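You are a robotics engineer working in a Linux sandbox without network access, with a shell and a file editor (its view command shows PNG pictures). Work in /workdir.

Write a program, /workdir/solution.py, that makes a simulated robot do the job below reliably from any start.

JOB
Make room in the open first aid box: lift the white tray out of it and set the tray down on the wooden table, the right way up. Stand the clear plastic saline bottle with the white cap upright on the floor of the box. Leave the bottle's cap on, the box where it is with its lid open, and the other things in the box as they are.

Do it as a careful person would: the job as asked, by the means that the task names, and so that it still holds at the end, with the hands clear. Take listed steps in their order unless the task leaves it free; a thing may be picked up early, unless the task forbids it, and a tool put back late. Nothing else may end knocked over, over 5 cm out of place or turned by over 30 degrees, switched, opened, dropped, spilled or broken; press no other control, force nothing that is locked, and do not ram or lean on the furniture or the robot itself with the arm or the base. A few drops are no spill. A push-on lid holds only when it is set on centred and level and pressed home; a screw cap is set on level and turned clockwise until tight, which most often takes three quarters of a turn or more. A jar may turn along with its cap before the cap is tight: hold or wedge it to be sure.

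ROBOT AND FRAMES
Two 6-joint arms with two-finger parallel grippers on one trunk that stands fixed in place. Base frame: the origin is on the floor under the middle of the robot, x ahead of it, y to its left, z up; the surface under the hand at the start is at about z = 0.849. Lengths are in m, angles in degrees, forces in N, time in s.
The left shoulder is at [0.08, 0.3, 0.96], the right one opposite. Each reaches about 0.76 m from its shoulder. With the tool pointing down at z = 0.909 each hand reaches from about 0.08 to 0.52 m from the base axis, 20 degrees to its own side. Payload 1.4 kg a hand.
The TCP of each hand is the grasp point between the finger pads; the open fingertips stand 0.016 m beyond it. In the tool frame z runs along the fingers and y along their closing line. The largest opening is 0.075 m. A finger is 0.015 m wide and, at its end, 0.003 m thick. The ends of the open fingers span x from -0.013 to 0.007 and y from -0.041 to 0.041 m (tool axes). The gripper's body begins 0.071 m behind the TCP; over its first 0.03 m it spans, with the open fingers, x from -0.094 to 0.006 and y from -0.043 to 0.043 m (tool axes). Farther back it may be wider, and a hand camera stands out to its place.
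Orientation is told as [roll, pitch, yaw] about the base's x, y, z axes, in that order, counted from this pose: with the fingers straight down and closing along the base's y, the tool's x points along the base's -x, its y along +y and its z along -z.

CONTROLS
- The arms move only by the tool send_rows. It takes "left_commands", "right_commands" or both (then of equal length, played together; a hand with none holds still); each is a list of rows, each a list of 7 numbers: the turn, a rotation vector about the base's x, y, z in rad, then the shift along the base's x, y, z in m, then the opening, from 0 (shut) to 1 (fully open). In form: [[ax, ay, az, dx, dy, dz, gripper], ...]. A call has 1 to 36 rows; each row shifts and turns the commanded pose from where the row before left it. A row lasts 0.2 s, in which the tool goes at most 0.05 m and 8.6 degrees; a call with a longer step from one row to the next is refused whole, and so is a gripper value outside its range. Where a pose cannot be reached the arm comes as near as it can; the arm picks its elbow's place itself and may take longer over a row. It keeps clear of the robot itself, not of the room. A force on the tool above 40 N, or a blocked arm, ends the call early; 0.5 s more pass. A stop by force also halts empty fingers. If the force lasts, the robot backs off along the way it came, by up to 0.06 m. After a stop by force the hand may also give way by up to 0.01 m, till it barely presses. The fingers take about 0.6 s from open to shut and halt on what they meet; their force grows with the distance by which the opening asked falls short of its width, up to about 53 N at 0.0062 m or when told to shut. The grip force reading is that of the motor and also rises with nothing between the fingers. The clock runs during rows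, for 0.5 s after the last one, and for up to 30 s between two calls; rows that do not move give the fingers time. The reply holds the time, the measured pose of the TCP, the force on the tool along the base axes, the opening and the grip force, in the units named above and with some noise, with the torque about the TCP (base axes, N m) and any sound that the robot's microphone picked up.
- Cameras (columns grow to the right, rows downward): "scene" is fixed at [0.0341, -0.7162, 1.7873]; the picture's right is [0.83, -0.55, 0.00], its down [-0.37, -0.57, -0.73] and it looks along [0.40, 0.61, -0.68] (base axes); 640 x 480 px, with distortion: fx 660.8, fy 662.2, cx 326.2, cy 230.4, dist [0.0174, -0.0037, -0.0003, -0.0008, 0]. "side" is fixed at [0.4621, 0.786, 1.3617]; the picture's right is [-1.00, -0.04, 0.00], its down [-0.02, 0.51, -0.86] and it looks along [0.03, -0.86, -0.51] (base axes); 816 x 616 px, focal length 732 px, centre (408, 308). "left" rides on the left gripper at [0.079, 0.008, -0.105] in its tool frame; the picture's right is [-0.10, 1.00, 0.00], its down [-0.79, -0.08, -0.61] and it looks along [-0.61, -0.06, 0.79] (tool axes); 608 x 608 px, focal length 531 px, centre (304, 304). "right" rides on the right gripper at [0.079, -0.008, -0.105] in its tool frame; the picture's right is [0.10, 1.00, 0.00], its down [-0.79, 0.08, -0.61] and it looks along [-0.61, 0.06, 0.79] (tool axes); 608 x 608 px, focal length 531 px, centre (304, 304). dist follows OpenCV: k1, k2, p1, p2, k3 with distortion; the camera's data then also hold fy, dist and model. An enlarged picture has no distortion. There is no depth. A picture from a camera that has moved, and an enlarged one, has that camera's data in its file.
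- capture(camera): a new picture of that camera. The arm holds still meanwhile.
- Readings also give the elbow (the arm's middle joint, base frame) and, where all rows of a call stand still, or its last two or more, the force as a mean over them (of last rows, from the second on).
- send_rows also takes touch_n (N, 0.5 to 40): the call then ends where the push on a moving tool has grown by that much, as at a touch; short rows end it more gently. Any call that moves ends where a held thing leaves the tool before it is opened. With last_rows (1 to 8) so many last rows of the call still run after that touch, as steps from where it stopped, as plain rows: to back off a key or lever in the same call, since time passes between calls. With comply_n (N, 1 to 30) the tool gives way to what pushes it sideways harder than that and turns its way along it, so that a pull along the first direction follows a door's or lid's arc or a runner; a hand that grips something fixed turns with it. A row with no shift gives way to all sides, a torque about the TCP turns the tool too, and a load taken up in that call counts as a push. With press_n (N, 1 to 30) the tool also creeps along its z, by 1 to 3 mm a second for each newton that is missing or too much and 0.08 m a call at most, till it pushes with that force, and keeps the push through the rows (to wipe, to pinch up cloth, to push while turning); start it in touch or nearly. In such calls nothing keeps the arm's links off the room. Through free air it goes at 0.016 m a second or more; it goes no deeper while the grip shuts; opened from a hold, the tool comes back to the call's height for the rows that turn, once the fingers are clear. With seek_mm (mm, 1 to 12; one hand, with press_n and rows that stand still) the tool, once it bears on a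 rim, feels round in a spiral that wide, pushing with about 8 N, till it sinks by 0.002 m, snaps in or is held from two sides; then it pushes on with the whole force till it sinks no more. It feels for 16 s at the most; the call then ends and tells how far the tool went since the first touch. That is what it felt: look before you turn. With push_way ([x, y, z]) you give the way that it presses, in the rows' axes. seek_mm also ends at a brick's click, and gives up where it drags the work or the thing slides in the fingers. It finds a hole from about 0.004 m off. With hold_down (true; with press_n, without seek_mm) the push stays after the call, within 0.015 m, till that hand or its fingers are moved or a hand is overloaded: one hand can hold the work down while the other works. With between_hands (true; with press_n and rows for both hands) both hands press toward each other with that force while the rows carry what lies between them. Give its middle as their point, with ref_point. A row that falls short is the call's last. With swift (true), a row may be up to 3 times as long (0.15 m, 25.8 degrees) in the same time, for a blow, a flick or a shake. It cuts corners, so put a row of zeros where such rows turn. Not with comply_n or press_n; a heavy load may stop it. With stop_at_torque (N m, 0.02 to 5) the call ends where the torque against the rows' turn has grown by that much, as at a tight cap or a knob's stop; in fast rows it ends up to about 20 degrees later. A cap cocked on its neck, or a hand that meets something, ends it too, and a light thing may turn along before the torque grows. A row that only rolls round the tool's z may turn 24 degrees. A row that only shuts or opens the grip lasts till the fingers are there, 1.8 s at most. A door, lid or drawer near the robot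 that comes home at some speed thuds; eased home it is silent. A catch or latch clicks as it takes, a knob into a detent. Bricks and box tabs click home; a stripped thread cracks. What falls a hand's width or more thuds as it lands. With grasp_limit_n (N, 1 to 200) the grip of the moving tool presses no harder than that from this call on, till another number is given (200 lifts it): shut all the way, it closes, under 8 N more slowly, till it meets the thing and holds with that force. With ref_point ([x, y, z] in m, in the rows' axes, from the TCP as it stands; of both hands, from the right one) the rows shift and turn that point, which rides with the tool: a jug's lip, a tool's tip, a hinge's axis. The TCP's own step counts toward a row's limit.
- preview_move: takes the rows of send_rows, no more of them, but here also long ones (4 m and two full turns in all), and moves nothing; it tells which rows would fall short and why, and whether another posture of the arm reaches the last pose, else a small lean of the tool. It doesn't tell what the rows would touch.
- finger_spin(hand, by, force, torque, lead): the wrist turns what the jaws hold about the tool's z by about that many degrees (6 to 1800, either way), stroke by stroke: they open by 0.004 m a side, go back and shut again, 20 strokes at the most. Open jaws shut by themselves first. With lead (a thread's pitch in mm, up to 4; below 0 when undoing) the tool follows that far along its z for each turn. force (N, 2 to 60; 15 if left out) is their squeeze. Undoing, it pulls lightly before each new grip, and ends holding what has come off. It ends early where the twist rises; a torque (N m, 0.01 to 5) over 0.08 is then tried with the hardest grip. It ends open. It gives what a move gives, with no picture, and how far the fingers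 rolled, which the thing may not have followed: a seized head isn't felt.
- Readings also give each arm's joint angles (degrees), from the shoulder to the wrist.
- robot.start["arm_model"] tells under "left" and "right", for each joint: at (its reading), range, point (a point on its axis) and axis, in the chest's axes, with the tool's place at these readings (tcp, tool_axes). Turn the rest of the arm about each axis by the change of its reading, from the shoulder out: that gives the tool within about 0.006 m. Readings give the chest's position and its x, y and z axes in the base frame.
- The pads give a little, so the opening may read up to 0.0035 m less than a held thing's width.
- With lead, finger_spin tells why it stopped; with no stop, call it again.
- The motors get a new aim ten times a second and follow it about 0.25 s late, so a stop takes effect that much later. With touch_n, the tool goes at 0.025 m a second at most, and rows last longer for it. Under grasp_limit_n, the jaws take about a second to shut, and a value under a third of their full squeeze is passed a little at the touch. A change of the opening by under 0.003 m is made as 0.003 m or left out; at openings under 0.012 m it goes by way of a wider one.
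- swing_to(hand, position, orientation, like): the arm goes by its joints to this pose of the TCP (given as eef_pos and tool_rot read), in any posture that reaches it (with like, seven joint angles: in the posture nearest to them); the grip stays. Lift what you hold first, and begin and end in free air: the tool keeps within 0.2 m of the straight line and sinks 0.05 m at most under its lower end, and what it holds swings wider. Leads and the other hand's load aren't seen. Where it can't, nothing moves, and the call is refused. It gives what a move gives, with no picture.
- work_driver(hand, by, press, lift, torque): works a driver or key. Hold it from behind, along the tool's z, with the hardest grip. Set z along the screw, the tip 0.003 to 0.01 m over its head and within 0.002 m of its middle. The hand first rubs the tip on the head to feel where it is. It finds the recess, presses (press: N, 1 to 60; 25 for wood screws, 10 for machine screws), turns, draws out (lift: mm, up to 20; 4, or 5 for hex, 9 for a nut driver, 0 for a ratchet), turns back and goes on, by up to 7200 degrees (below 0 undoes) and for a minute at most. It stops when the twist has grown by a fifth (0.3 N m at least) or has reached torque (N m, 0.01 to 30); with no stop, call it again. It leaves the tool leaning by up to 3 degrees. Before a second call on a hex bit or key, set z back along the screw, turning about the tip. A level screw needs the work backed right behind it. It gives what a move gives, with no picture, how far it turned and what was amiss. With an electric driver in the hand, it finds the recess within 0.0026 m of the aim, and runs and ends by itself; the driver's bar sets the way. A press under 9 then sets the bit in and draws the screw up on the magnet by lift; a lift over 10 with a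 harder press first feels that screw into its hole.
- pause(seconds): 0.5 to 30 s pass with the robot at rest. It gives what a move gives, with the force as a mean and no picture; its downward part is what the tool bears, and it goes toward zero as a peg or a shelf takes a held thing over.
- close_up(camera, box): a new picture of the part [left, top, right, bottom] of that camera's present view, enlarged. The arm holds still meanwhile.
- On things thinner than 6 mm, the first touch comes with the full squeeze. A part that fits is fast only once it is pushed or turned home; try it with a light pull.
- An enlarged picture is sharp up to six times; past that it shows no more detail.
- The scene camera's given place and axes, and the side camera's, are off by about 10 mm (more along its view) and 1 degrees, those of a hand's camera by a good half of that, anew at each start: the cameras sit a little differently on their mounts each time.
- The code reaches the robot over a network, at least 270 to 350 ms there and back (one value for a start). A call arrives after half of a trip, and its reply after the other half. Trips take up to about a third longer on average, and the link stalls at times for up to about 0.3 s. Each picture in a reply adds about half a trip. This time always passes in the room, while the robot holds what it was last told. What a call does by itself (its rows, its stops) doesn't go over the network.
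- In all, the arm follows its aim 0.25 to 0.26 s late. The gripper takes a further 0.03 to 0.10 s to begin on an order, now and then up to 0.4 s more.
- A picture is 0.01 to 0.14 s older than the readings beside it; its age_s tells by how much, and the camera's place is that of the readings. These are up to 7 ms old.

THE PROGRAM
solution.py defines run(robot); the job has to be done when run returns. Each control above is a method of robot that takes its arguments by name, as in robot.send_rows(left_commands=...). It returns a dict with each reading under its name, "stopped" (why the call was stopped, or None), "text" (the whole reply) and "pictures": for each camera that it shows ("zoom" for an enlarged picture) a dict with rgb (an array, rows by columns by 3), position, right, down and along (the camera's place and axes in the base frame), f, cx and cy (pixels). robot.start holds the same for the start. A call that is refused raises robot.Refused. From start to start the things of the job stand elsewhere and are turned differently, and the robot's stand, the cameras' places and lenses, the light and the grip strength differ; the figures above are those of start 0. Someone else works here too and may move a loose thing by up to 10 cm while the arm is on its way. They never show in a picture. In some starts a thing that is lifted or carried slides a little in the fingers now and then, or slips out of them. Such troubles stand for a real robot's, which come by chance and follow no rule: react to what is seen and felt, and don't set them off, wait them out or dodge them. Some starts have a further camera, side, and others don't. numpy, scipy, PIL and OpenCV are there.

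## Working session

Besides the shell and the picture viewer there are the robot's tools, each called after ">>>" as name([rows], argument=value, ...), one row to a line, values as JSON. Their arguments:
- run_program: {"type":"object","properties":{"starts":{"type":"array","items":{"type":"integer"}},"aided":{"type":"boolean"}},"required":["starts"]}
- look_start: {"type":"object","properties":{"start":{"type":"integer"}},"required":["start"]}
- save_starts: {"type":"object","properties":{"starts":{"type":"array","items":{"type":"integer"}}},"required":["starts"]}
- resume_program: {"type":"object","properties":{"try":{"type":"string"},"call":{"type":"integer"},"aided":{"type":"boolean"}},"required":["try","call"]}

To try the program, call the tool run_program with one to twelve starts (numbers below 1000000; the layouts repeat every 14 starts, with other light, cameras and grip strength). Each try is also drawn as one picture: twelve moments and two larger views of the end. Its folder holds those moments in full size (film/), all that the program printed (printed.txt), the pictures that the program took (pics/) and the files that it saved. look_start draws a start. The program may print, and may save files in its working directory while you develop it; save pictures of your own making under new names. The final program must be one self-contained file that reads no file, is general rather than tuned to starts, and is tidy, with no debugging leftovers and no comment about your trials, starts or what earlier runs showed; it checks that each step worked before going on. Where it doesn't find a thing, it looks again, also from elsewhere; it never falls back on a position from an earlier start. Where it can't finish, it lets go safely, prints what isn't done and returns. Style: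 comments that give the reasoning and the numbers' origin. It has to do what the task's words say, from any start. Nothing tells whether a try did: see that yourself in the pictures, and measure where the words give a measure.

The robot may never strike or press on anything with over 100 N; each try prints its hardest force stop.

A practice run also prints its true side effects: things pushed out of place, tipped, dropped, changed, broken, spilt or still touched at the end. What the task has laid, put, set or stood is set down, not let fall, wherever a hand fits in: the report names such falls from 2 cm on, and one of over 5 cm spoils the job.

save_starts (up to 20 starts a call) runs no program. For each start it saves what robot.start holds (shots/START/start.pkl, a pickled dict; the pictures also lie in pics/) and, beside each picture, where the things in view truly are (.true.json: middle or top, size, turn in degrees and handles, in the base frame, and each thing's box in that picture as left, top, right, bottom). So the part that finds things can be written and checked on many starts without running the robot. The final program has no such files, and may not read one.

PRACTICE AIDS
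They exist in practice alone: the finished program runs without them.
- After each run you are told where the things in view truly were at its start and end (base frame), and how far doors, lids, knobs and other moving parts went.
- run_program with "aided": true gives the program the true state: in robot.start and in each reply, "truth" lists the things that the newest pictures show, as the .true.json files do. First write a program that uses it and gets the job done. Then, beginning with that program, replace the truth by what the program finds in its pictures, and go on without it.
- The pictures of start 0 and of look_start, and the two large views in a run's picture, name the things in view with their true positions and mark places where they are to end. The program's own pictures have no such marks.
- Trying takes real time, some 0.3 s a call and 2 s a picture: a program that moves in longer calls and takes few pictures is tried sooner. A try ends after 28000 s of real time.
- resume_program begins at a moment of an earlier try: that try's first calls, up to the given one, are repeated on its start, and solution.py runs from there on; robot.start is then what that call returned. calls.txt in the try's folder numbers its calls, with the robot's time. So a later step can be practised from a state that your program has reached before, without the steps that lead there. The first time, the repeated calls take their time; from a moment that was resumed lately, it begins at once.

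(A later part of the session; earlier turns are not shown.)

```bash
cd /workdir; cat dev/src/90_job.py; cat dev/src/70_body.py
```

```text
# ----------------------------------------------------------------------------
# The job.
# ----------------------------------------------------------------------------

class Job:
    # The gaps that the fingers read on a 2 mm wall, and on the 28 mm cap or the 49 mm body.
    HELD = {"tray": (1 * MM, 6 * MM), "bottle": (22 * MM, 54 * MM)}

    def __init__(self, robot):
        self.world = World(robot.start)
        self.space = Space(self.world)
        self.body = Body(robot, self.world, self.space)
        self.eyes = Eyes(self.world, self.space, self.body)
        self.planner = Planner(self.world, self.space)
        self.plan = None  # the move under way
        for hand in HANDS:
            self.world.sight_fingers(Picture(hand, robot.start["pictures"][hand]))

    # -- handling

    def pick(self):
        world, body = self.world, self.body
        name, hand, grip, _ = self.plan

        def tool(above):
            return shifted(world.frame(name) @ inv(grip), UP * above)

        self.eyes.calibrate(hand)
        body.fingers(hand, self.planner.opening(name, grip))
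        body.travel(hand, body.posture(hand, tool(HOVER)))
        # Look before every stage: the thing may have been moved meanwhile.
        for above, below in ((HOVER, 0.03), (0.03, 0), (0, 0)):
            before = tool(0)[:3, 3]
            by_hand = self.eyes.look(hand, name)
            seen = by_hand or self.eyes.confirm(name)
            if seen is None and above:  # at the last, the hand's camera sees too little of it
                seen = by_hand
            if seen is False or norm(tool(0)[:3, 3] - before) > 0.008 + above / 4:
                world.forget(name)
                raise Trouble(f"the {name} is not where it was")
            body.move(hand, tool(above), within=3 * MM + above / 20)
            body.move(hand, tool(below), within=2.5 * MM + below / 20)
        to_hang = is_lying(name, world.frame(name)) and not by_the_body(name, grip)
        body.fingers(hand, 0, body.LIGHT if to_hang else body.FIRM)
        if not self.holds(hand, name):
            raise Trouble(f"the fingers missed the {name}")
        away = np.zeros(3)
        if (name, world.parent(name)) == ("tray", "box"):  # off the box's end wall
            away = -6 * MM * world.frame(name)[:3, 1]
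        world.take(hand, name, inv(grip)[:3, 3])
        if to_hang:  # raised by its cap, it turns between the pads till it hangs
            body.trace(hand, self.space.way_up(hand, world.joints(hand), 0.12), 0.006)
            body.fingers(hand, 0, body.FIRM)
        else:
            body.move(hand, shifted(world.frame(hand), UP * HOVER + away), pace=0.005)

    def holds(self, hand, name):
        """Whether the fingers have shut on something of this thing's width."""
        arm, (least, most) = self.world.arms[hand], self.HELD[name]
        for _ in range(3):
            if (arm.read_gap(self.world.reading) > least
                    and arm.read_squeeze(self.world.reading) < self.body.squeeze[hand] / 3):
                self.body.fingers(hand, 0)  # they are still closing
        return least < arm.read_gap(self.world.reading) < most

    def check_load(self, hand, name, pressed=0):
        """Feel that the thing is still in the fingers, and see how it sits there now."""
        if not self.holds(hand, name):
            raise Trouble(f"the {name} has left the fingers")
        if not self.eyes.see_load(hand, name, pressed):
            raise Trouble(f"the {name} is not seen in the fingers")

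    def places_for(self, name):
        """The planned place, and others in case the grip has slid or the place is taken."""
        planner, planned = self.planner, self.plan.place
        near = (self.world.frame(planned.parent) @ planned.frame)[:3, 3]
        if planned.parent == "box":
            yield from planner.floor_places()
            near = self.handy_spot()
        elif planner.is_free(name, planned):
            yield planned
        yield from planner.table_places(name, near)

    def check_place(self, name, place):
        """Make sure that nothing has been moved while the load was on its way."""
        for other in self.world.things():
            if other != name and self.eyes.confirm(other) is False:
                self.world.forget(other)
                raise Trouble(f"the {other} is not where it was")
        if place.parent == "table":
            self.eyes.glance_at_table()
            if not self.planner.is_free(name, place):
                raise Trouble(f"the place for the {name} is taken")

    def tilt_at(self, place):
        """How far the load will be tipped when it lands. The hand makes up for a little."""
        if place.lean is None:
            return 0
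        tilt = lean_of(self.world.grip(self.plan.name)) - place.lean
        return tilt if abs(tilt) > 4 else 0

    def tool_over(self, place, above, levelled=0):
        """The tool's pose with the load so high over a place, and that part of its tilt undone."""
        name, tilt = self.plan.name, self.tilt_at(place)
        goal = shifted(self.world.frame(place.parent) @ place.frame, UP * above)
        grip = pivoted(self.world.grip(name), -levelled * tilt)
        return landing(name, goal, grip, (1 - levelled) * tilt)

    def put_down(self):
        world, body = self.world, self.body
        name, hand = self.plan[:2]
        self.check_load(hand, name)
        place = self.planner.first_served(hand, name, world.grip(name), self.places_for(name))
        if place is None:
            raise Trouble(f"no place for the {name} is within reach")
        body.travel(hand, body.posture(hand, self.tool_over(place, place.hover)))
        heights = [place.hover, *(z for z in (0.085, 0.04, 0.012) if z < place.hover - 0.03)]
        for above, below in zip(heights, heights[1:] + [0.01]):
            self.check_load(hand, name)
            if above == place.hover:
                self.check_place(name, place)
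            if norm(step_between(world.frame(hand), self.tool_over(place, above))[3:]) > 0.03:
                raise Trouble(f"the {name} has slid so far that its way must be planned anew")
            body.move(hand, self.tool_over(place, above), within=5 * MM)
            body.move(hand, self.tool_over(place, below), within=4 * MM + below / 20, pace=0.006)
        self.settle(place)
        self.let_go(hand)
        if is_lying(name, place.frame):  # it may roll
            world.forget(name)
        else:
            world.release(name, place.parent)
            self.eyes.fallen.discard(name)
        body.rise(hand)

    def let_go(self, hand):
        self.body.fingers(hand, self.world.arms[hand].read_gap(self.world.reading) + 0.018)

    def settle(self, place):
        """Lower the load the last centimetre, till it rests level on its place."""
        world, body = self.world, self.body
        name, hand = self.plan[:2]
        # Joint friction swamps the force reading at such small loads, so the touch is told
        # from the hand staying behind its aim. The soft arm then presses with a newton or two.
        for depth in (0.006, 0.01, 0.014, 0.018):
            path = [self.tool_over(place, -depth, part) for part in np.linspace(0, 1, 9)]
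            body.straight(hand, path[0], 0.002, touching=True)
            tilt = self.tilt_at(place)
            if tilt:
                body.fingers(hand, 0, body.LIGHT)
                body.trace(hand, [body.posture(hand, tool) for tool in path], 0.004, touching=True)
                body.fingers(hand, 0, body.FIRM)
            behind = world.frame(hand)[2, 3] - path[-1][2, 3]
            self.check_load(hand, name, pressed=-tilt)
            rest = inv(world.frame(place.parent) @ place.frame) @ world.frame(name)
            print("touch", depth, round(behind / MM, 1), rest[:3, 3] / MM, round(tilt_of(rest), 1))
            if behind > 0.004 and rest[2, 3] < 0.012 and tilt_of(rest) < 6:
                return
        raise Trouble(f"the {name} has not come to rest on its place")

    # -- what to do next

    def tray_is_out(self):
        return self.world.parent("tray") == "table" and "tray" not in self.eyes.fallen

    def bottle_is_in(self):
        return self.world.parent("bottle") == "box" and "bottle" not in self.eyes.fallen

    def plan_tray(self):
        """Take the tray to the table; where there is no room for it, make some first."""
        planner, world = self.planner, self.world
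        self.eyes.survey_table()
        for spare in (0.022, 0.014):  # a load lands within 6 mm or so of its aim
            places = planner.table_places("tray", world.frame("tray")[:3, 3], spare)
            plan = planner.plan("tray", places)
            if plan:
                return plan
        if world.parent("tray") == "table":
            print("The tray has fallen onto the table, and can't be taken up to be set down.")
            self.eyes.fallen.discard("tray")
            return self.plan_bottle()
        reserved = planner.place_without_bottle()
        return reserved and planner.plan("bottle", planner.table_places(
            "bottle", self.handy_spot(), reserved=reserved))

    def plan_bottle(self):
        """Take the bottle to the box; if no one grip serves both ends, stand it nearer first."""
        planner = self.planner
        self.eyes.glance_at_table()
        plan = None
        if tilt_of(self.world.frame("bottle")) < 10:
            self.eyes.survey_floor()
            plan = planner.plan("bottle", planner.floor_places())
        return plan or planner.plan("bottle", planner.table_places("bottle", self.handy_spot(), 0.02))

    def handy_spot(self):
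        """A point that the arm nearer the box reaches with ease, toward the other arm."""
        box = self.world.frame("box")[:3, 3]
        arm = min(self.world.arms.values(), key=lambda arm: norm(arm.base - box))
        return arm.base + turn("z", -40 * arm.side) @ (0.45, 0, 0)

    def step(self):
        """See how things stand, and make the move that comes next. True if none is left."""
        world = self.world
        for hand in HANDS:
            self.get_clear(hand)
        self.body.park_free_hands()
        holding = any(world.load(hand) for hand in HANDS)
        for name in SHAPES:
            if not holding or name not in world.things():
                self.eyes.locate(name)
        for name in ("tray", "bottle"):
            self.space.map_under(name)
        if not holding:
            if self.tray_is_out() and self.bottle_is_in():
                return True
            self.plan = self.plan_bottle() if self.tray_is_out() else self.plan_tray()
            if self.plan is None:
                raise Trouble("no grip and place go together")
            self.pick()
        self.put_down()
        return False

    def get_clear(self, hand):
        """From wherever a hand has stopped: settle what it holds, and raise it."""
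        world, body, name = self.world, self.body, self.world.load(hand)
        if name and not self.holds(hand, name):
            world.forget(name)
            self.eyes.fallen.add(name)
        if not world.load(hand) and body.gap[hand] == 0:
            self.let_go(hand)
        if not body.is_parked(hand):
            body.rise(hand)

    def lower_to_rest(self, hand):
        """Go straight down till the hand stays behind its aim."""
        aim = self.world.frame(hand)
        while aim[2, 3] > self.world.frame("table")[2, 3]:
            aim = shifted(aim, -0.01 * UP)
            if self.body.straight(hand, aim, 0.004, touching=True)[5] < -0.01:
                return

    def give_up(self):
        """Set down what is still held, take the hands away, and tell what isn't done."""
        for hand in HANDS:
            if self.world.load(hand):
                with suppress(Trouble):
                    self.lower_to_rest(hand)
                self.world.forget(self.world.load(hand))
            with suppress(Trouble):
                self.get_clear(hand)
                self.body.park(hand)
        if not self.tray_is_out():
            print("Not done: the tray has not been seen standing on the table.")
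        if not self.bottle_is_in():
            print("Not done: the bottle has not been seen standing in the box.")


def run(robot):
    job, troubles = Job(robot), Counter()
    for _ in range(12):  # the job takes three steps; the others are for troubles
        try:
            if job.step():
                print("Done: the tray is on the table and the bottle stands in the box.")
                return
        except Trouble as trouble:
            print(f"Trouble: {trouble}.")
            troubles[str(trouble)] += 1
            if troubles[str(trouble)] == 4:  # that is no longer chance
                break
    job.give_up()
# ----------------------------------------------------------------------------
# Moving and taking pictures.
# ----------------------------------------------------------------------------

class Body:
    PARK = np.array([0.0, -50, 120, 55, 90, 0])  # folded back, high and off the table
    # From the readings: the degrees by which each joint trails its aim because of friction,
    # the degrees by which it yields to a newton metre, and the things' weights in N.
    FRICTION = np.array([0.15, 0.6, 0.5, 0.4, 0.2, 0.2])
    YIELD = np.array([0.7, 0.7, 0.9, 5, 5, 5])
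    WEIGHT = {None: 0, "tray": 0.4, "bottle": 1.8}
    TRIM = np.repeat([0.05, 0.015], 3)  # at most, in rad and m: a blocked arm must not push on
    # Squeezes in N. The firm one is over ten times the bottle's weight, and far from the 53 N
    # at hand. The light one bears the bottle too, but lets it turn between the pads.
    FIRM, LIGHT = 22, 6

    def __init__(self, robot, world, space):
        self.robot, self.world, self.space = robot, world, space
        # Rows count from the commanded pose, so that is kept here.
        self.command = {hand: arm.tool(arm.read_joints(robot.start))
                        for hand, arm in world.arms.items()}
        # The command leads the joints for friction and for the weight borne. What the tool
        # still misses by is learnt as a trim.
        self.drag, self.trim = ({hand: np.zeros(6) for hand in HANDS} for _ in range(2))
        self.borne = {hand: 0 for hand in HANDS}
        self.gap = {hand: FULL_GAP for hand in HANDS}
        self.squeeze = {hand: self.FIRM for hand in HANDS}
        self.fixed_cameras = sorted(set(robot.start["pictures"]) - set(HANDS))

    def command_for(self, hand, joints):
        """The pose to command so that the joints come to read these angles."""
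        arm = self.world.arms[hand]
        lead = self.drag[hand] - self.YIELD * self.borne[hand] * arm.levers(joints)
        return stepped(arm.tool(joints + lead), self.trim[hand])

    def anchor(self, hand):
        """Work out the commanded pose afresh, from where the arm rests."""
        arm, reading = self.world.arms[hand], self.world.reading
        if arm.read_squeeze(reading) < self.LIGHT / 3:  # whatever it bore has gone
            self.borne[hand] = 0
        self.trim[hand] = np.zeros(6)
        self.command[hand] = self.command_for(hand, arm.read_joints(reading))

    def play(self, hand, commands, **options):
        """Send one row for each commanded pose."""
        for first in range(0, len(commands), 36):
            poses = [self.command[hand], *commands[first:first + 36]]
            rows = [[*step_between(a, b).tolist(), float(self.gap[hand] / FULL_GAP)]
                    for a, b in zip(poses, poses[1:])]
            try:
                reply = self.robot.send_rows(**{f"{hand}_commands": rows}, **options)
            except self.robot.Refused as refusal:
                raise Trouble(f"a move was refused: {refusal}") from refusal
            self.world.follow(reply)
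            self.command[hand] = poses[-1]
            if reply["stopped"] or "out of reach" in reply["text"]:
                self.anchor(hand)  # the robot now counts on from where the arm has got to
                raise Trouble(reply["stopped"] or f"the {hand} arm fell short")

    def trace(self, hand, postures, pace, touching=False):
        """Pass through true postures, easing in and out, at about pace metres a row.

        With touching, the load is expected to come to rest on something on the way.
        """
        arm, errors = self.world.arms[hand], self.world.joint_errors(hand)
        path = np.vstack([np.linspace(a, b, int(np.abs(a - b).max()) + 2)
                          for a, b in zip(postures, postures[1:])])
        poses = [arm.tool(joints) for joints in path]
        steps = np.array([step_between(a, b) for a, b in zip(poses, poses[1:])])
        # A row may go 0.05 m or 0.15 rad, so a radian counts as a third of a metre.
        run = np.r_[0, np.cumsum(np.maximum(norm(steps[:, :3], axis=1) / 3,
                                            norm(steps[:, 3:], axis=1)) + 1e-9)]
        times = np.linspace(0, 1, int(run[-1] / pace) + 3)
        eased = run[-1] * times ** 2 * (3 - 2 * times)
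        path = np.stack([np.interp(eased, run, angles) for angles in path.T], 1) - errors
        weight, commands = 0 if touching else self.WEIGHT[self.world.load(hand)], []
        for before, joints in zip(path, path[1:]):
            self.drag[hand] = np.clip(self.drag[hand] + 0.7 * (joints - before),
                                      -self.FRICTION, self.FRICTION)
            self.borne[hand] += np.clip(weight - self.borne[hand], -0.3, 0.3)
            commands.append(self.command_for(hand, joints))
        self.play(hand, commands + commands[-1:])
        miss = step_between(self.world.frame(hand), poses[-1])
        if norm(miss[3:]) > 0.03:  # friction and a load account for a centimetre or so
            raise Trouble(f"something is in the {hand} hand's way")
        if not touching:  # part of a miss is chance, so only part of it is learnt
            self.trim[hand] = np.clip(self.trim[hand] + 0.7 * miss, -self.TRIM, self.TRIM)

    def straight(self, hand, tool, pace, touching=False):
        """Take the tool toward a true pose in a straight line. Returns the step that is left."""
        start = self.world.frame(hand)
        step = step_between(start, tool)
        vias = [self.world.arms[hand].joints(stepped(start, step * k / 8), -3) for k in range(1, 8)]
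        self.trace(hand, [self.world.joints(hand), *(via for via in vias if via is not None),
                          self.posture(hand, tool)], pace, touching)
        return step_between(self.world.frame(hand), tool)

    def posture(self, hand, tool):
        joints = self.world.arms[hand].joints(tool, spare=-3)
        if joints is None:
            raise Trouble(f"the {hand} arm can't reach")
        return joints

    def move(self, hand, tool, within=0.015, pace=0.008):
        """A straight move, repeated till friction leaves the tool within that distance."""
        trim, rest = self.trim[hand], step_between(self.world.frame(hand), tool)
        for _ in range(4):
            if norm(rest[3:]) + 0.1 * norm(rest[:3]) < within:  # a load is about 0.1 m long
                return
            asked, rest = rest[3:], self.straight(hand, tool, pace)
            if norm(asked - rest[3:]) < 0.4 * (norm(asked) - 0.012):  # it has hardly moved
                self.trim[hand] = trim
                raise Trouble(f"something is in the {hand} hand's way")

    def travel(self, hand, joints):
        self.trace(hand, self.space.route(hand, joints), 0.016 if self.world.load(hand) else 0.028)

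    def is_parked(self, hand):
        return norm(self.world.joints(hand) - self.PARK) < 8

    def park(self, hand):
        if not self.is_parked(hand):
            self.travel(hand, self.PARK)
            self.anchor(hand)  # here it surely touches nothing

    def park_free_hands(self):
        for hand in HANDS:
            if not self.world.load(hand):
                self.park(hand)

    def rise(self, hand):
        """Go straight up till the hand is higher than the bottle, wherever that stands."""
        path = self.space.way_up(hand, self.world.joints(hand), 0.2)
        lowest = [np.min(balls[:, 2] - balls[:, 3])
                  for balls in (self.space.bulk(hand, joints) for joints in path)]
        enough = self.world.frame("table")[2, 3] + BOTTLE_HEIGHT + self.space.MARGIN
        last = np.argmax(np.minimum(lowest, enough))
        if last:
            self.trace(hand, path[:last + 1], 0.012)

    def fingers(self, hand, gap, squeeze=None):
        """Open or shut the fingers, and wait for them. The squeeze stays unless one is given."""
        self.gap[hand], self.squeeze[hand] = min(gap, FULL_GAP), squeeze or self.squeeze[hand]
        self.play(hand, [self.command[hand]] * 4, grasp_limit_n=self.squeeze[hand])

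    def picture(self, camera, middle=None, radius=None):
        """A camera's picture; a fixed one's is enlarged round a ball, if that is given."""
        if radius and camera not in HANDS:
            lens = self.robot.start["pictures"][camera]
            *across, depth = carry(inv(self.world.frame(f"{camera} camera")), middle)
            scale, size = lens["f"] / depth, np.array(np.shape(lens["rgb"])[1::-1])
            # Threefold at most: beyond that, rounded white edges blur over too many pixels.
            half = size / 2 * np.clip(2 * scale * radius / size[1], 1 / 3, 1)
            centre = np.clip(scale * np.array(across) + (lens["cx"], lens["cy"]), half, size - half)
            if half[0] < 0.45 * size[0]:
                box = np.r_[centre - half, centre + half].astype(int).tolist()
                reply = self.robot.close_up(camera=camera, box=box)
                return Picture(camera, reply["pictures"]["zoom"])
        return Picture(camera, self.robot.capture(camera=camera)["pictures"][camera])
```

```bash
cd /workdir; cat dev/src/85_plans.py; ls runs/017_start61 | grep -v '^c[0-9]'; cut -c1-220 runs/017_start61/printed.txt | tail -40
```

```text
# ----------------------------------------------------------------------------
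# Choosing grips and places.
# ----------------------------------------------------------------------------

# A pose in a parent's frame, the height from which to come straight down on it, and the
# fingers' lean once the load stands level there, if it may land tilted.
Place = namedtuple("Place", "parent frame hover lean", defaults=[None])
Plan = namedtuple("Plan", "name hand grip place")

HOVER = 0.06  # lifts the tray clear of the rim, and a load clear of the clutter


def is_lying(name, frame):
    return name == "bottle" and tilt_of(frame) > 10


def by_the_body(name, grip):
    return name == "bottle" and inv(grip)[2, 3] < 0.1


def landing(name, goal, grip, tilt):
    """The tool's pose when its load rests on a place, tipped forward on the edge of its foot."""
    closing = grip[1, :3]
    edge = np.sign(tilt) * {"tray": 0.07, "bottle": 0.022}[name] * np.cross(closing, UP)
    return goal @ hinge(closing, edge, tilt) @ inv(grip)


class Planner:
    def __init__(self, world, space):
        self.world, self.space = world, space

    def opening(self, name, grip):
        """The fingers' gap for going round a thing."""
        if name == "tray":
            return 0.028  # its narrow compartment is 35 mm wide
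        width = 2 * (BOTTLE_RADIUS if by_the_body(name, grip) else CAP_RADIUS)
        # A fallen bottle tends to roll till it touches something, which leaves little room.
        return width + (0.011 if is_lying(name, self.world.frame(name)) else 0.024)

    def holds(self, hand, name):
        """Ways to hold a thing: the tool's yaw, lean and place on it, and how poor each is."""
        frame = self.world.frame(name)
        if name == "tray":
            # Pinched in the middle of its straight wall, the tray has no wish to turn between
            # the pads. The cross divider takes less reach. The tips stay 4 mm off the floor.
            pinches = (0, WALL_Y), (-12, WALL_Y), (-30, DIVIDER_Y), (-42, DIVIDER_Y)
            for (x, y), lean in product(pinches, range(0, 69, 4)):
                for yaw, way in ((0, 1), (180, -1)):
                    yield yaw, lean, (x * way * MM, y, 23.5 * MM), abs(lean - 25) - 2 * x
            return

        def cap(lean):  # the pad's reach down the cap changes with the lean
            return UP * np.interp(lean, (-90, 30, 60), (0.138, 0.133, 0.129))

        if not is_lying(name, frame):  # only the cap stands out of the box
            toward = heading(frame[:3, :3].T @ (frame[:3, 3] - self.world.arms[hand].base))
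            for off, lean in product(range(-40, 41, 20), range(25, 76, 5)):
                yield toward + off, lean, cap(lean), lean
            return
        for roll, way, lean in product(range(-40, 41, 10), (0, 180), range(-140, 141, 10)):
            yaw = heading(frame[2]) + way + roll
            if -90 <= lean <= 120:  # beyond, the fingers or the camera would touch the body
                yield yaw, lean, cap(lean), abs(roll)
            if -140 <= lean <= -50 or 50 <= lean <= 140:
                for z in (0.06, 0.03):
                    yield yaw, lean, UP * z, abs(roll) + 100

    def grips(self, hand, name):
        """The grips with which the hand can come down on a thing, each with how awkward it is."""
        frame = self.world.frame(name)
        for yaw, lean, at, poor in self.holds(hand, name):
            tool = frame @ pose(tool_axes(yaw, lean), at)
            if is_lying(name, frame):  # if the fingers don't close level, the lower one needs room
                tool = tool @ pose(at=-0.018 * abs(tool[2, 1]) * UP)
            grip = inv(tool) @ frame
            if self.can_descend(hand, name, grip, tool, HOVER):
                wrist = self.world.arms[hand].joints(tool)[4:]
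                yield poor + norm(wrist - (90, 0)) / 3, hand, grip

    def can_descend(self, hand, name, grip, tool, hover):
        """Whether the tool can come straight down on a pose, with reach and room to spare."""
        arm = self.world.arms[hand]
        care = 0.5 if self.world.load(hand) else 1  # a grip turns out a little unlike its plan
        path = [arm.joints(shifted(tool, UP * z), 2 * care) for z in np.linspace(hover, 0, 5)]
        steeper = arm.joints(shifted(tool, UP * hover) @ pose(turn("y", 3 * care)))
        if any(joints is None for joints in (steeper, *path)):
            return False
        # The balls stand 2 mm proud of the fingertips, which has to do for a fallen bottle.
        margin = 0 if is_lying(name, self.world.frame(name)) else 5 * MM * care
        # The top is reached at speed, so it needs more room.
        return all(self.space.clearance(hand, part, self.opening(name, grip), but=[name]) > least
                   for part, least in ((path[:1], 3 * margin), (path[1:], margin)))

    def first_served(self, hand, name, grip, places, may_pivot=True):
        """The first of the places on which the hand can set a thing that it holds so.

        On the table, the thing may land on an edge and be turned level between the pads.
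        """
        held = lean_of(grip)
        for place in places:
            if is_lying(name, place.frame) != by_the_body(name, grip):
                continue
            goal, yaws, leans = self.world.frame(place.parent) @ place.frame, [0], [held]
            if name == "bottle":  # it is round, so the hand may come from where it likes
                natural = (heading(goal[:3, 3] - self.world.arms[hand].base)
                           - heading((goal @ inv(grip))[:3, 1]) + 90)
                yaws = [natural + yaw for yaw in sorted(range(-180, 180, 20), key=abs)]
            stands_free = place.parent == "table" and not is_lying(name, place.frame)
            if may_pivot and stands_free:
                leans += sorted(range(20, 49, 7), key=lambda lean: abs(lean - held))
            for lean, yaw in product(leans, yaws):
                about = pose(turn("z", yaw))
                first = landing(name, goal @ about, grip, held - lean)
                last = goal @ about @ inv(pivoted(grip, lean - held))
                if (self.can_descend(hand, name, grip, first, place.hover)
                        and self.can_descend(hand, name, grip, last, 0.03)):
                    return Place(place.parent, place.frame @ about, place.hover,
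                                 lean if stands_free else None)
        return None

    def plan(self, name, places):
        """A hand and a grip that serve both the thing and the best place they can, or None."""
        frame = self.world.frame(name)
        options = sorted((option for hand in HANDS for option in self.grips(hand, name)),
                         key=lambda option: option[0])
        good = [option for option in options if option[0] < options[0][0] + 45]
        # A good grip counts for more than a good place.
        for some, may_pivot in ((good, tilt_of(frame) > 10), (options, False), (good, True)):
            for place, (_, hand, grip) in product(places, some):
                if self.first_served(hand, name, grip, [place], may_pivot):
                    return Plan(name, hand, grip, place)
        return None

    def table_room(self, name):
        """For each cell of the table, the distance to the nearest thing but this one."""
        surface = self.space.table
        points = carry(self.world.frame("table"), surface.points)
        return np.min([surface.room.ravel(),  # the box is widest at its rim
                       *(self.space.things_distance(points + UP * z, [name]) for z in (0.02, 0.11))],
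                      axis=0)

    def is_free(self, name, place):
        """Whether a place on the table is still bare."""
        under = SHAPES[name].distance(carry(inv(place.frame), self.space.table.points + 0.02 * UP))
        return self.table_room(name)[under < MM].min() > 5 * MM

    def table_places(self, name, near, spare=0.01, reserved=None):
        """Places with that much bare table all round, the roomiest and nearest first."""
        surface, room = self.space.table, self.table_room(name)
        if reserved:
            room = np.minimum(room, Tray.distance(carry(inv(reserved.frame), surface.points)) / 2)
        room = room.reshape(surface.room.shape).astype(np.float32)
        points = carry(self.world.frame("table"), surface.points).reshape(*room.shape, 3)
        reach = np.min([norm(points - arm.base, axis=2) for arm in self.world.arms.values()], 0)
        ticks = np.arange(-20, 21) * surface.cell
        patch = np.stack(np.meshgrid(ticks, ticks, 0.02, indexing="ij"), -1)[:, :, 0]
        sample, ranked = (np.indices(room.shape) % 5 == 0).all(0), []
        ways = [(yaw, pose()) for yaw in range(-180, 180, 10)]
        if name == "bottle":  # upright, or else laid with its cap toward the robot
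            laid = pose(turn("y", -90), (BOTTLE_HEIGHT / 2, 0, BOTTLE_RADIUS))
            ways = [(0, pose()), *((yaw, laid) for yaw in range(-60, 61, 30))]
        for yaw, attitude in ways:
            attitude = pose(turn("z", yaw)) @ attitude
            footprint = SHAPES[name].distance(carry(inv(attitude), patch)) < MM
            around = cv2.erode(room, footprint.astype(np.uint8))
            # A millimetre of room is worth 3 cm of way or 20 degrees of turning.
            merit = np.minimum(around, 0.028) - norm(points - near, axis=2) / 30 - abs(yaw) / 20 * MM
            peaks = merit == ndimage.maximum_filter(merit, 3)
            for cell in np.flatnonzero((peaks | sample) & (around > spare) & (reach < 0.68)):
                hover = HOVER if around.flat[cell] > self.space.MARGIN else BOTTLE_HEIGHT + 0.015
                ranked.append((merit.flat[cell],
                               Place("table", shifted(attitude, surface.points[cell]), hover)))
        return [place for _, place in sorted(ranked, key=lambda entry: -entry[0])]

    def floor_places(self):
        """Places for the bottle on the box's bare floor, the roomiest first."""
        floor = self.space.floor
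        room = ndimage.gaussian_filter(floor.room, 2).ravel()
        return [Place("box", pose(at=floor.points[cell]), BOX_RIM + 0.022)
                for cell in np.argsort(-room)[:40:4] if floor.room.flat[cell] > BOTTLE_RADIUS]

    def place_without_bottle(self):
        """Where the tray could go if the bottle were not in the way, or None."""
        world = self.world
        link = world.links.pop("bottle")
        plan = self.plan("tray", self.table_places("tray", world.frame("tray")[:3, 3]))
        world.links["bottle"] = link
        return plan and plan.place


calls.txt
film
film.png
log.txt
pics
plan040_tray.pkl
plan094_bottle.pkl
printed.txt
sights.pkl
solution.py
touch 0.006 8.3 [-0.9  2.2  3. ] 0.7
Trouble: stopped in row 9 (left hand): the held thing left the tool; the commanded pose is now the measured one.
Trouble: the bottle is nowhere to be seen.
Trouble: the bottle is nowhere to be seen.
Trouble: the bottle is nowhere to be seen.
Trouble: the bottle is nowhere to be seen.
Not done: the bottle has not been seen standing in the box.
calls 240 real 1150s cpu 300s
```

View /workdir/runs/017_start61/film.png

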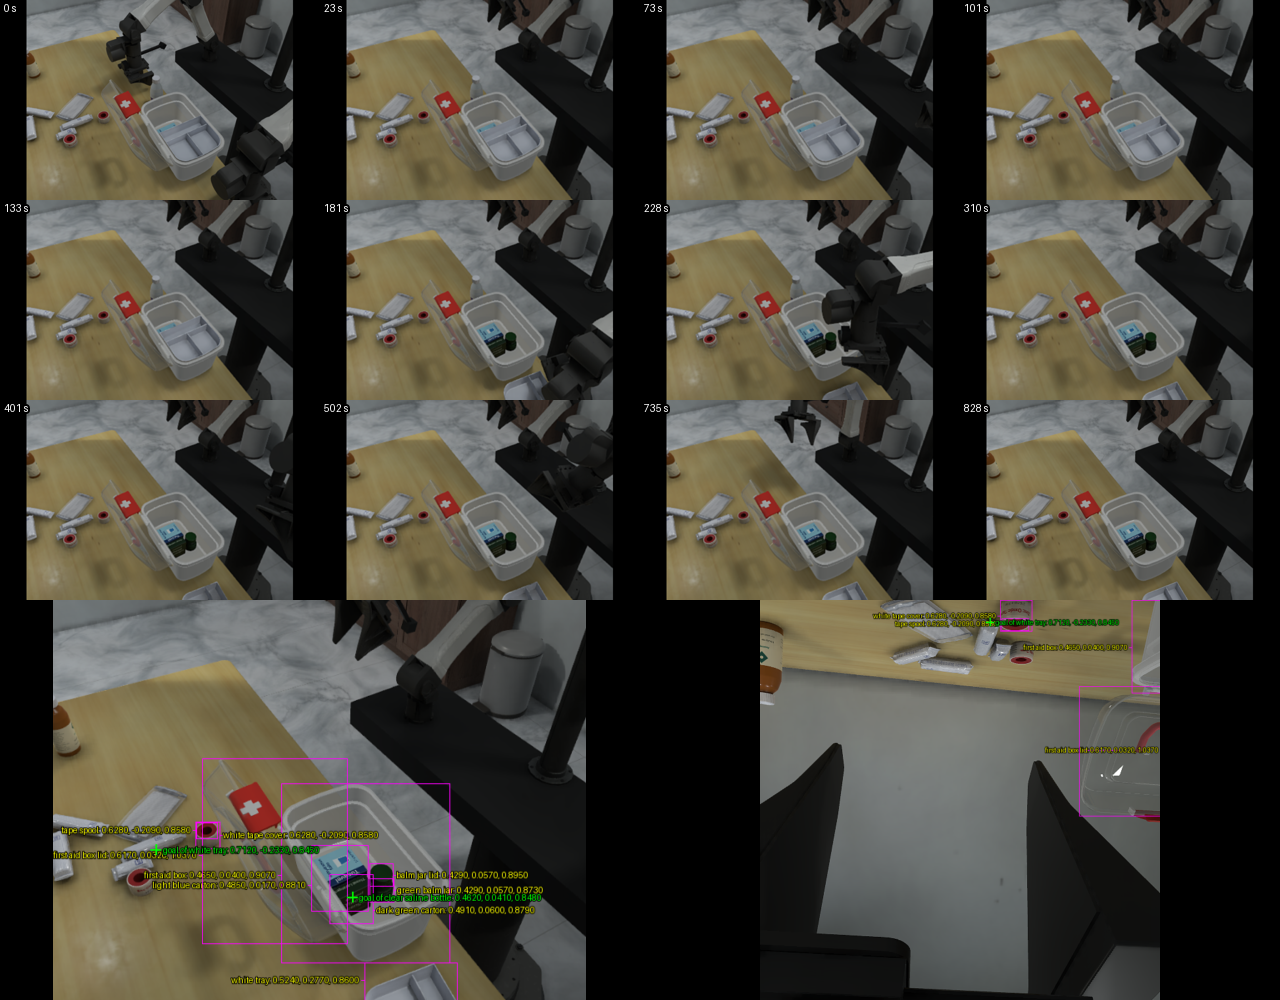

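```bash
cd /workdir; ls runs/017_start61/film; grep -n "" runs/017_start61/calls.txt | sed -n 95,135p | cut -c1-250; grep -n "left the tool" -B25 runs/017_start61/log.txt | cut -c1-260 | head -60
```

```text
00_0s.png
01_23s.png
02_73s.png
03_101s.png
04_133s.png
05_181s.png
06_228s.png
07_310s.png
08_401s.png
09_502s.png
10_735s.png
11_828s.png
95:95 271.8 s send_rows
96:96 272.2 s capture
97:97 272.8 s close_up
98:98 273.9 s close_up
99:99 276.9 s send_rows
100:100 278.4 s send_rows
101:101 279.9 s send_rows
102:102 281.4 s send_rows
103:103 281.7 s capture
104:104 283.9 s send_rows
105:105 286.0 s send_rows
106:106 286.4 s capture
107:107 290.2 s send_rows
108:108 293.9 s send_rows
109:109 294.3 s capture
110:110 294.9 s close_up
111:111 295.5 s close_up
112:112 301.1 s send_rows
113:113 303.0 s send_rows
114:114 308.2 s send_rows
115:115 308.6 s close_up
116:116 309.9 s close_up
117:117 311.2 s close_up
118:118 311.8 s close_up
119:119 316.1 s send_rows
120:120 318.7 s send_rows
121:121 319.1 s capture
122:122 323.9 s send_rows
123:123 330.1 s send_rows
124:124 330.4 s capture
125:125 331.6 s close_up
126:126 332.1 s close_up
127:127 348.2 s send_rows
128:128 348.6 s capture
129:129 349.1 s close_up
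130:130 349.7 s close_up
131:131 366.6 s send_rows
132:132 372.9 s send_rows
133:133 373.3 s capture
134:134 374.5 s close_up
135:135 375.1 s close_up
233-     miss [ 1.2  0.6 -0.2 -1.8  0.6 -4.5] q [53. 39. 59. 33. 90. -0.] trim [-0.6 -0.   0.2 -1.9 -0.8  2.6] at [ 418.5 -167.7  998.7]
234-[100] send_rows straight left n=3 t=278.4 F=[0.9, -1.9, -0.8] gap=0.0521 gf=0.0 
235-     miss [ 0.4  0.2 -0.1 -0.8  1.6 -3.7] q [52. 38. 61. 31. 90. -0.] trim [-0.9 -0.2  0.3 -1.4 -1.9  5.2] at [ 419.5 -166.7  999.5]
236-[101] send_rows straight left n=3 t=279.9 F=[-1.6, 1.7, -0.7] gap=0.0521 gf=0.0 
237-     miss [-0.7 -0.3  0.1  0.5 -1.8  4.4] q [52. 38. 60. 31. 90.  0.] trim [-0.4  0.   0.2 -1.7 -0.7  2.1] at [ 420.7 -170.1 1007.6]
238-[102] send_rows straight left n=3 t=281.4 F=[-0.5, 2.0, -1.2] gap=0.0521 gf=0.1 
239-     miss [-0.1  0.   0.  -1.2 -0.6 -1.1] q [53. 38. 61. 31. 90.  0.] trim [-0.4  0.   0.2 -0.9 -0.2  2.9] at [ 419.  -168.9 1002.2]
240-[103] capture picture_of<look left
241-   sight#61 left bottle@table +0.12 q=0.48 rel [-0.4 -0.3 -0.   1.3 -2.4  3.8] now [ 420.2 -168.9  842.8] yaw -0.6 tilt 0.2
242-[104] send_rows straight left n=3 t=283.9 F=[-1.8, 1.8, -1.9] gap=0.0521 gf=0.0 
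243-     miss [0.1 0.3 0.3 1.  1.5 0.6] q [52. 38. 60. 32. 90.  0.] trim [-0.4 -0.2 -0.  -1.6 -1.3  2.5] at [ 421.1 -166.9 1003.8]
244-[105] send_rows straight left n=6 t=286.0 F=[2.7, -3.9, 1.7] gap=0.0521 gf=0.1 
245-     miss [ 0.1  0.1 -0.1 -0.4 -0.2 -0.2] q [52. 38. 67. 25. 90. -0.] trim [-0.5 -0.2  0.1 -1.3 -1.1  2.6] at [ 419.8 -168.6  973. ]
246-[106] capture picture_of<look left
247-   sight#62 left bottle@table +0.18 q=0.57 rel [-0.1 -0.   0.1  0.2  0.6  0.8] now [ 420.3 -168.6  842.7] yaw -0.6 tilt 0.2
248-[107] send_rows fingers<pick<_pick left n=4 t=290.2 F=[4.3, -5.1, 1.6] gap=0.0273 gf=20.5 
249-[108] send_rows straight left n=14 t=293.9 F=[-4.2, 5.8, -6.0] gap=0.0273 gf=20.5 
250-     miss [-0.5 -0.5 -0.1  0.   0.3  2.7] q [52. 39. 53. 38. 90. -1.] trim [-0.1  0.1  0.1 -1.3 -1.3  0.7] at [ 419.8 -168.2 1034. ]
251-[109] capture picture_of<see_load left
252-[110] close_up picture_of<see_load scene
253-[111] close_up picture_of<see_load side
254-   sight#63 left bottle@left +0.14 q=0.67 rel [-1.3 -0.9  0.   1.7 -2.3  2.4] now [ 422.9 -172.2  907.5] yaw -0.7 tilt 2.4 tcp [  0.   -0.2 126.7] lean 49
255-   sight#64 scene bottle@left +0.14 q=0.46 rel [ 1.2  0.7  0.  -1.7  3.9 -1. ] now [ 421.1 -168.4  906.4] yaw -0.7 tilt 1.0 tcp [  0.3  -0.6 126.8] lean 50
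256-   sight#65 side bottle@left +0.22 q=0.49 rel [-0.1  0.  -0.  -0.3 -0.8 -0.5] now [ 420.8 -169.1  905.9] yaw -0.7 tilt 1.1 tcp [  0.2  -0.4 126.9] lean 50
257-   route [-22.  12.] [0. 0.] 0.2s
258:[112] send_rows travel left n=31 t=301.1 F=[0.1, 1.1, -0.1] gap=0.0 gf=30.5 STOP stopped in row 9 (left hand): the held thing left the tool; the commanded pose is now the measured oneheard: thud, thud
259:PRINT Trouble: stopped in row 9 (left hand): the held thing left the tool; the commanded pose is now the measured one.
```

```bash
cd /workdir; for f in runs/*/log.txt; do if grep -q "left the tool" $f; then echo "== $f"; grep -n "STOP.*left the tool" $f | cut -d: -f1 | while read n; do sed -n "1,${n}p" $f | grep -E "^\[[0-9]+\] send_rows|tcp \[" | tail -5 | sed -e 's/.*tilt/   tilt/' -e 's/; the commanded pose is now the measured one/ /' | cut -c1-190; echo; done; fi; done
```

```text
== runs/008_start7/log.txt
[86] send_rows straight right n=3 t=198.9 F=[-0.4, 1.8, 2.9] gap=0.075 gf=0.1 
[87] send_rows fingers<pick<step<run right n=4 t=202.9 F=[0.2, 0.1, -0.3] gap=0.0274 gf=20.0 
[88] send_rows straight right n=14 t=206.5 F=[0.8, 0.7, -3.9] gap=0.0274 gf=20.3 
[89] send_rows straight right n=5 t=208.4 F=[-0.3, -0.8, -3.8] gap=0.0283 gf=0.1 
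[96] send_rows straight right n=6 t=213.8 F=[2.3, -0.5, -1.1] gap=0.0007 gf=0.1 STOP stopped in row 1 (right hand): the held thing left the tool 

== runs/009_start12/log.txt
[53] send_rows straight left n=3 t=150.9 F=[3.6, -1.7, 0.3] gap=0.0282 gf=0.1 
[54] send_rows straight left n=3 t=152.4 F=[3.7, -1.2, 0.6] gap=0.0282 gf=0.1 
[55] send_rows straight left n=3 t=153.9 F=[2.6, -2.0, -1.1] gap=0.0282 gf=0.1 
[57] send_rows fingers<pick<step<run left n=4 t=158.0 F=[0.5, -0.2, -0.1] gap=0.0018 gf=24.4 
[58] send_rows straight left n=15 t=161.6 F=[-1.3, -0.2, 1.0] gap=0.0 gf=43.8 STOP stopped in row 11 (left hand): the held thing left the tool 

== runs/009_start13/log.txt
[38] send_rows straight left n=3 t=97.0 F=[-2.6, 0.5, -0.1] gap=0.0282 gf=0.0 
[39] send_rows straight left n=3 t=98.5 F=[1.4, -0.6, 0.2] gap=0.0282 gf=0.0 
[40] send_rows straight left n=3 t=100.0 F=[1.9, -0.4, -2.2] gap=0.0282 gf=0.0 
[42] send_rows fingers<pick<step<run left n=4 t=104.1 F=[1.0, 0.1, 0.2] gap=0.002 gf=25.7 
[43] send_rows straight left n=15 t=108.8 F=[0.6, 0.0, 0.5] gap=0.0 gf=45.6 STOP stopped in row 15 (left hand): the held thing left the tool 

== runs/010_start12/log.txt
[115] send_rows travel right n=10 t=293.1 F=[0.2, -0.5, 1.9] gap=0.0519 gf=0.1 
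[117] send_rows straight right n=6 t=296.1 F=[1.0, -0.9, 2.0] gap=0.0519 gf=0.1 
[119] send_rows straight right n=6 t=299.4 F=[-0.1, 0.0, 2.7] gap=0.0519 gf=0.0 
[121] send_rows fingers<pick<step<run right n=4 t=303.2 F=[-0.6, 0.5, 0.7] gap=0.0276 gf=19.6 
[122] send_rows straight right n=15 t=306.8 F=[0.0, 0.3, -0.4] gap=0.0 gf=27.8 STOP stopped in row 8 (right hand): the held thing left the tool 

== runs/010_start7/log.txt
[99] send_rows straight left n=6 t=234.7 F=[4.8, -7.8, 1.2] gap=0.052 gf=0.1 
[100] send_rows straight left n=3 t=236.1 F=[1.0, 1.2, 0.4] gap=0.052 gf=0.1 
[101] send_rows straight left n=3 t=237.8 F=[-2.9, 5.9, -1.6] gap=0.052 gf=0.1 
[103] send_rows fingers<pick<step<run left n=4 t=241.6 F=[0.2, 0.8, 0.2] gap=0.0274 gf=20.2 
[104] send_rows straight left n=15 t=245.4 F=[7.3, -10.1, 4.7] gap=0.0115 gf=0.1 STOP stopped in row 15 (left hand): the held thing left the tool heard: thud

== runs/011_start20/log.txt
[141] send_rows travel left n=19 t=349.5 F=[-2.4, 3.5, -1.0] gap=0.0534 gf=0.0 
[143] send_rows straight left n=6 t=352.8 F=[0.6, 0.1, 1.7] gap=0.0534 gf=0.0 
[145] send_rows straight left n=6 t=355.9 F=[1.5, 0.1, 2.0] gap=0.0534 gf=0.0 
[147] send_rows fingers<pick<_pick left n=4 t=360.0 F=[-2.3, 2.5, 0.2] gap=0.0274 gf=18.8 
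[148] send_rows straight left n=14 t=363.7 F=[-0.4, -0.3, -0.3] gap=0.0 gf=0.1 STOP stopped in row 10 (left hand): the held thing left the tool heard: thud

== runs/015_start4/log.txt
[136] send_rows straight left n=3 t=353.3 F=[1.6, -2.8, -1.5] gap=0.0517 gf=0.1 
[137] send_rows straight left n=3 t=354.7 F=[0.8, -2.1, -3.0] gap=0.0517 gf=0.0 
[138] send_rows straight left n=3 t=356.1 F=[-0.8, 0.2, -1.2] gap=0.0517 gf=0.0 
[139] send_rows fingers<pick<_pick left n=4 t=359.1 F=[-0.1, 0.6, 0.6] gap=0.0274 gf=19.3 
[140] send_rows straight left n=14 t=361.8 F=[2.5, -2.5, -0.7] gap=0.0 gf=0.1 STOP stopped in row 8 (left hand): the held thing left the tool 

== runs/015_start8/log.txt
[168] send_rows straight left n=3 t=462.1 F=[-3.3, 5.3, 0.4] gap=0.0535 gf=0.0 
[170] send_rows straight left n=3 t=464.6 F=[-4.4, 5.4, -0.7] gap=0.0535 gf=0.0 
[171] send_rows straight left n=3 t=466.0 F=[0.4, -0.4, 1.1] gap=0.0535 gf=0.0 
[172] send_rows fingers<pick<_pick left n=4 t=468.8 F=[-3.1, 4.4, -1.0] gap=0.0277 gf=20.4 
[173] send_rows straight left n=14 t=472.8 F=[0.6, -0.6, -0.1] gap=0.0 gf=0.0 STOP stopped in row 11 (left hand): the held thing left the tool 

== runs/016_start4/log.txt
[96] send_rows straight left n=3 t=262.4 F=[2.4, -3.3, -0.5] gap=0.052 gf=0.1 
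[97] send_rows straight left n=6 t=264.3 F=[-1.5, 1.6, 0.1] gap=0.052 gf=0.0 
[98] send_rows straight left n=3 t=265.7 F=[-2.1, 3.3, -1.3] gap=0.052 gf=0.1 
[100] send_rows fingers<pick<_pick left n=4 t=269.7 F=[1.9, -1.9, -0.9] gap=0.0274 gf=17.3 
[101] send_rows straight left n=14 t=272.4 F=[-3.2, 3.1, -1.5] gap=0.0161 gf=0.1 STOP stopped in row 9 (left hand): the held thing left the tool 

== runs/017_start61/log.txt
[108] send_rows straight left n=14 t=293.9 F=[-4.2, 5.8, -6.0] gap=0.0273 gf=20.5 
   tilt 2.4 tcp [  0.   -0.2 126.7] lean 49
   tilt 1.0 tcp [  0.3  -0.6 126.8] lean 50
   tilt 1.1 tcp [  0.2  -0.4 126.9] lean 50
[112] send_rows travel left n=31 t=301.1 F=[0.1, 1.1, -0.1] gap=0.0 gf=30.5 STOP stopped in row 9 (left hand): the held thing left the tool heard: thud, thud

== runs/017_start63/log.txt
[95] send_rows straight left n=3 t=233.4 F=[2.5, -5.0, -0.5] gap=0.0517 gf=0.0 
[97] send_rows straight left n=6 t=236.4 F=[0.7, -2.5, 2.0] gap=0.0517 gf=0.0 
[98] send_rows straight left n=3 t=237.8 F=[-3.1, 4.7, -1.1] gap=0.0517 gf=0.2 
[100] send_rows fingers<pick<_pick left n=4 t=241.8 F=[-3.2, 4.4, -0.3] gap=0.0274 gf=18.9 
[101] send_rows straight left n=14 t=245.6 F=[0.5, -0.1, -0.3] gap=0.0 gf=37.4 STOP stopped in row 10 (left hand): the held thing left the tool 

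[180] send_rows straight left n=6 t=427.2 F=[1.1, -1.8, 2.4] gap=0.0528 gf=0.1 
[181] send_rows straight left n=3 t=428.7 F=[-0.2, -1.5, 2.2] gap=0.0528 gf=0.0 
[182] send_rows straight left n=3 t=430.1 F=[-0.2, 1.8, 0.1] gap=0.0528 gf=0.1 
[184] send_rows fingers<pick<_pick left n=4 t=433.9 F=[-0.7, 1.5, -0.5] gap=0.0277 gf=21.1 
[185] send_rows straight left n=15 t=436.6 F=[0.5, -1.8, -0.9] gap=0.016 gf=0.1 STOP stopped in row 11 (left hand): the held thing left the tool 

== runs/017_start65/log.txt
[100] send_rows straight left n=3 t=244.6 F=[2.0, -0.8, -1.8] gap=0.0522 gf=0.1 
[102] send_rows straight left n=6 t=247.6 F=[0.6, -0.9, 0.2] gap=0.0522 gf=0.0 
[103] send_rows straight left n=3 t=249.1 F=[2.5, -4.0, 1.3] gap=0.0522 gf=0.1 
[105] send_rows fingers<pick<_pick left n=4 t=253.1 F=[0.2, -0.6, -0.9] gap=0.0274 gf=18.8 
[106] send_rows straight left n=15 t=256.9 F=[-0.2, 3.0, -2.0] gap=0.0 gf=0.0 STOP stopped in row 10 (left hand): the held thing left the tool 

[132] send_rows straight left n=6 t=343.4 F=[3.0, -3.9, 0.8] gap=0.052 gf=0.0 
[133] send_rows straight left n=3 t=344.8 F=[2.9, -4.8, 2.4] gap=0.052 gf=0.1 
[135] send_rows straight left n=6 t=347.8 F=[2.2, -3.3, 1.1] gap=0.052 gf=0.2 
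[137] send_rows fingers<pick<_pick left n=4 t=351.9 F=[1.0, -0.2, 0.4] gap=0.0274 gf=19.2 
[138] send_rows straight left n=15 t=355.2 F=[-1.2, 2.3, -0.8] gap=0.0 gf=1.0 STOP stopped in row 10 (left hand): the held thing left the tool 

[162] send_rows travel right n=8 t=429.3 F=[-4.4, -1.0, -0.2] gap=0.04 gf=0.0 
[164] send_rows straight right n=6 t=432.3 F=[-5.0, -0.6, 0.7] gap=0.04 gf=0.1 
[166] send_rows straight right n=6 t=435.3 F=[-0.3, -0.6, 1.9] gap=0.04 gf=0.1 
[168] send_rows fingers<pick<_pick right n=4 t=439.0 F=[-1.0, -0.4, 1.4] gap=0.0281 gf=6.0 
[169] send_rows pick right n=23 t=442.4 F=[3.2, 0.1, -1.5] gap=0.0152 gf=0.1 STOP stopped in row 13 (right hand): the held thing left the tool 
```

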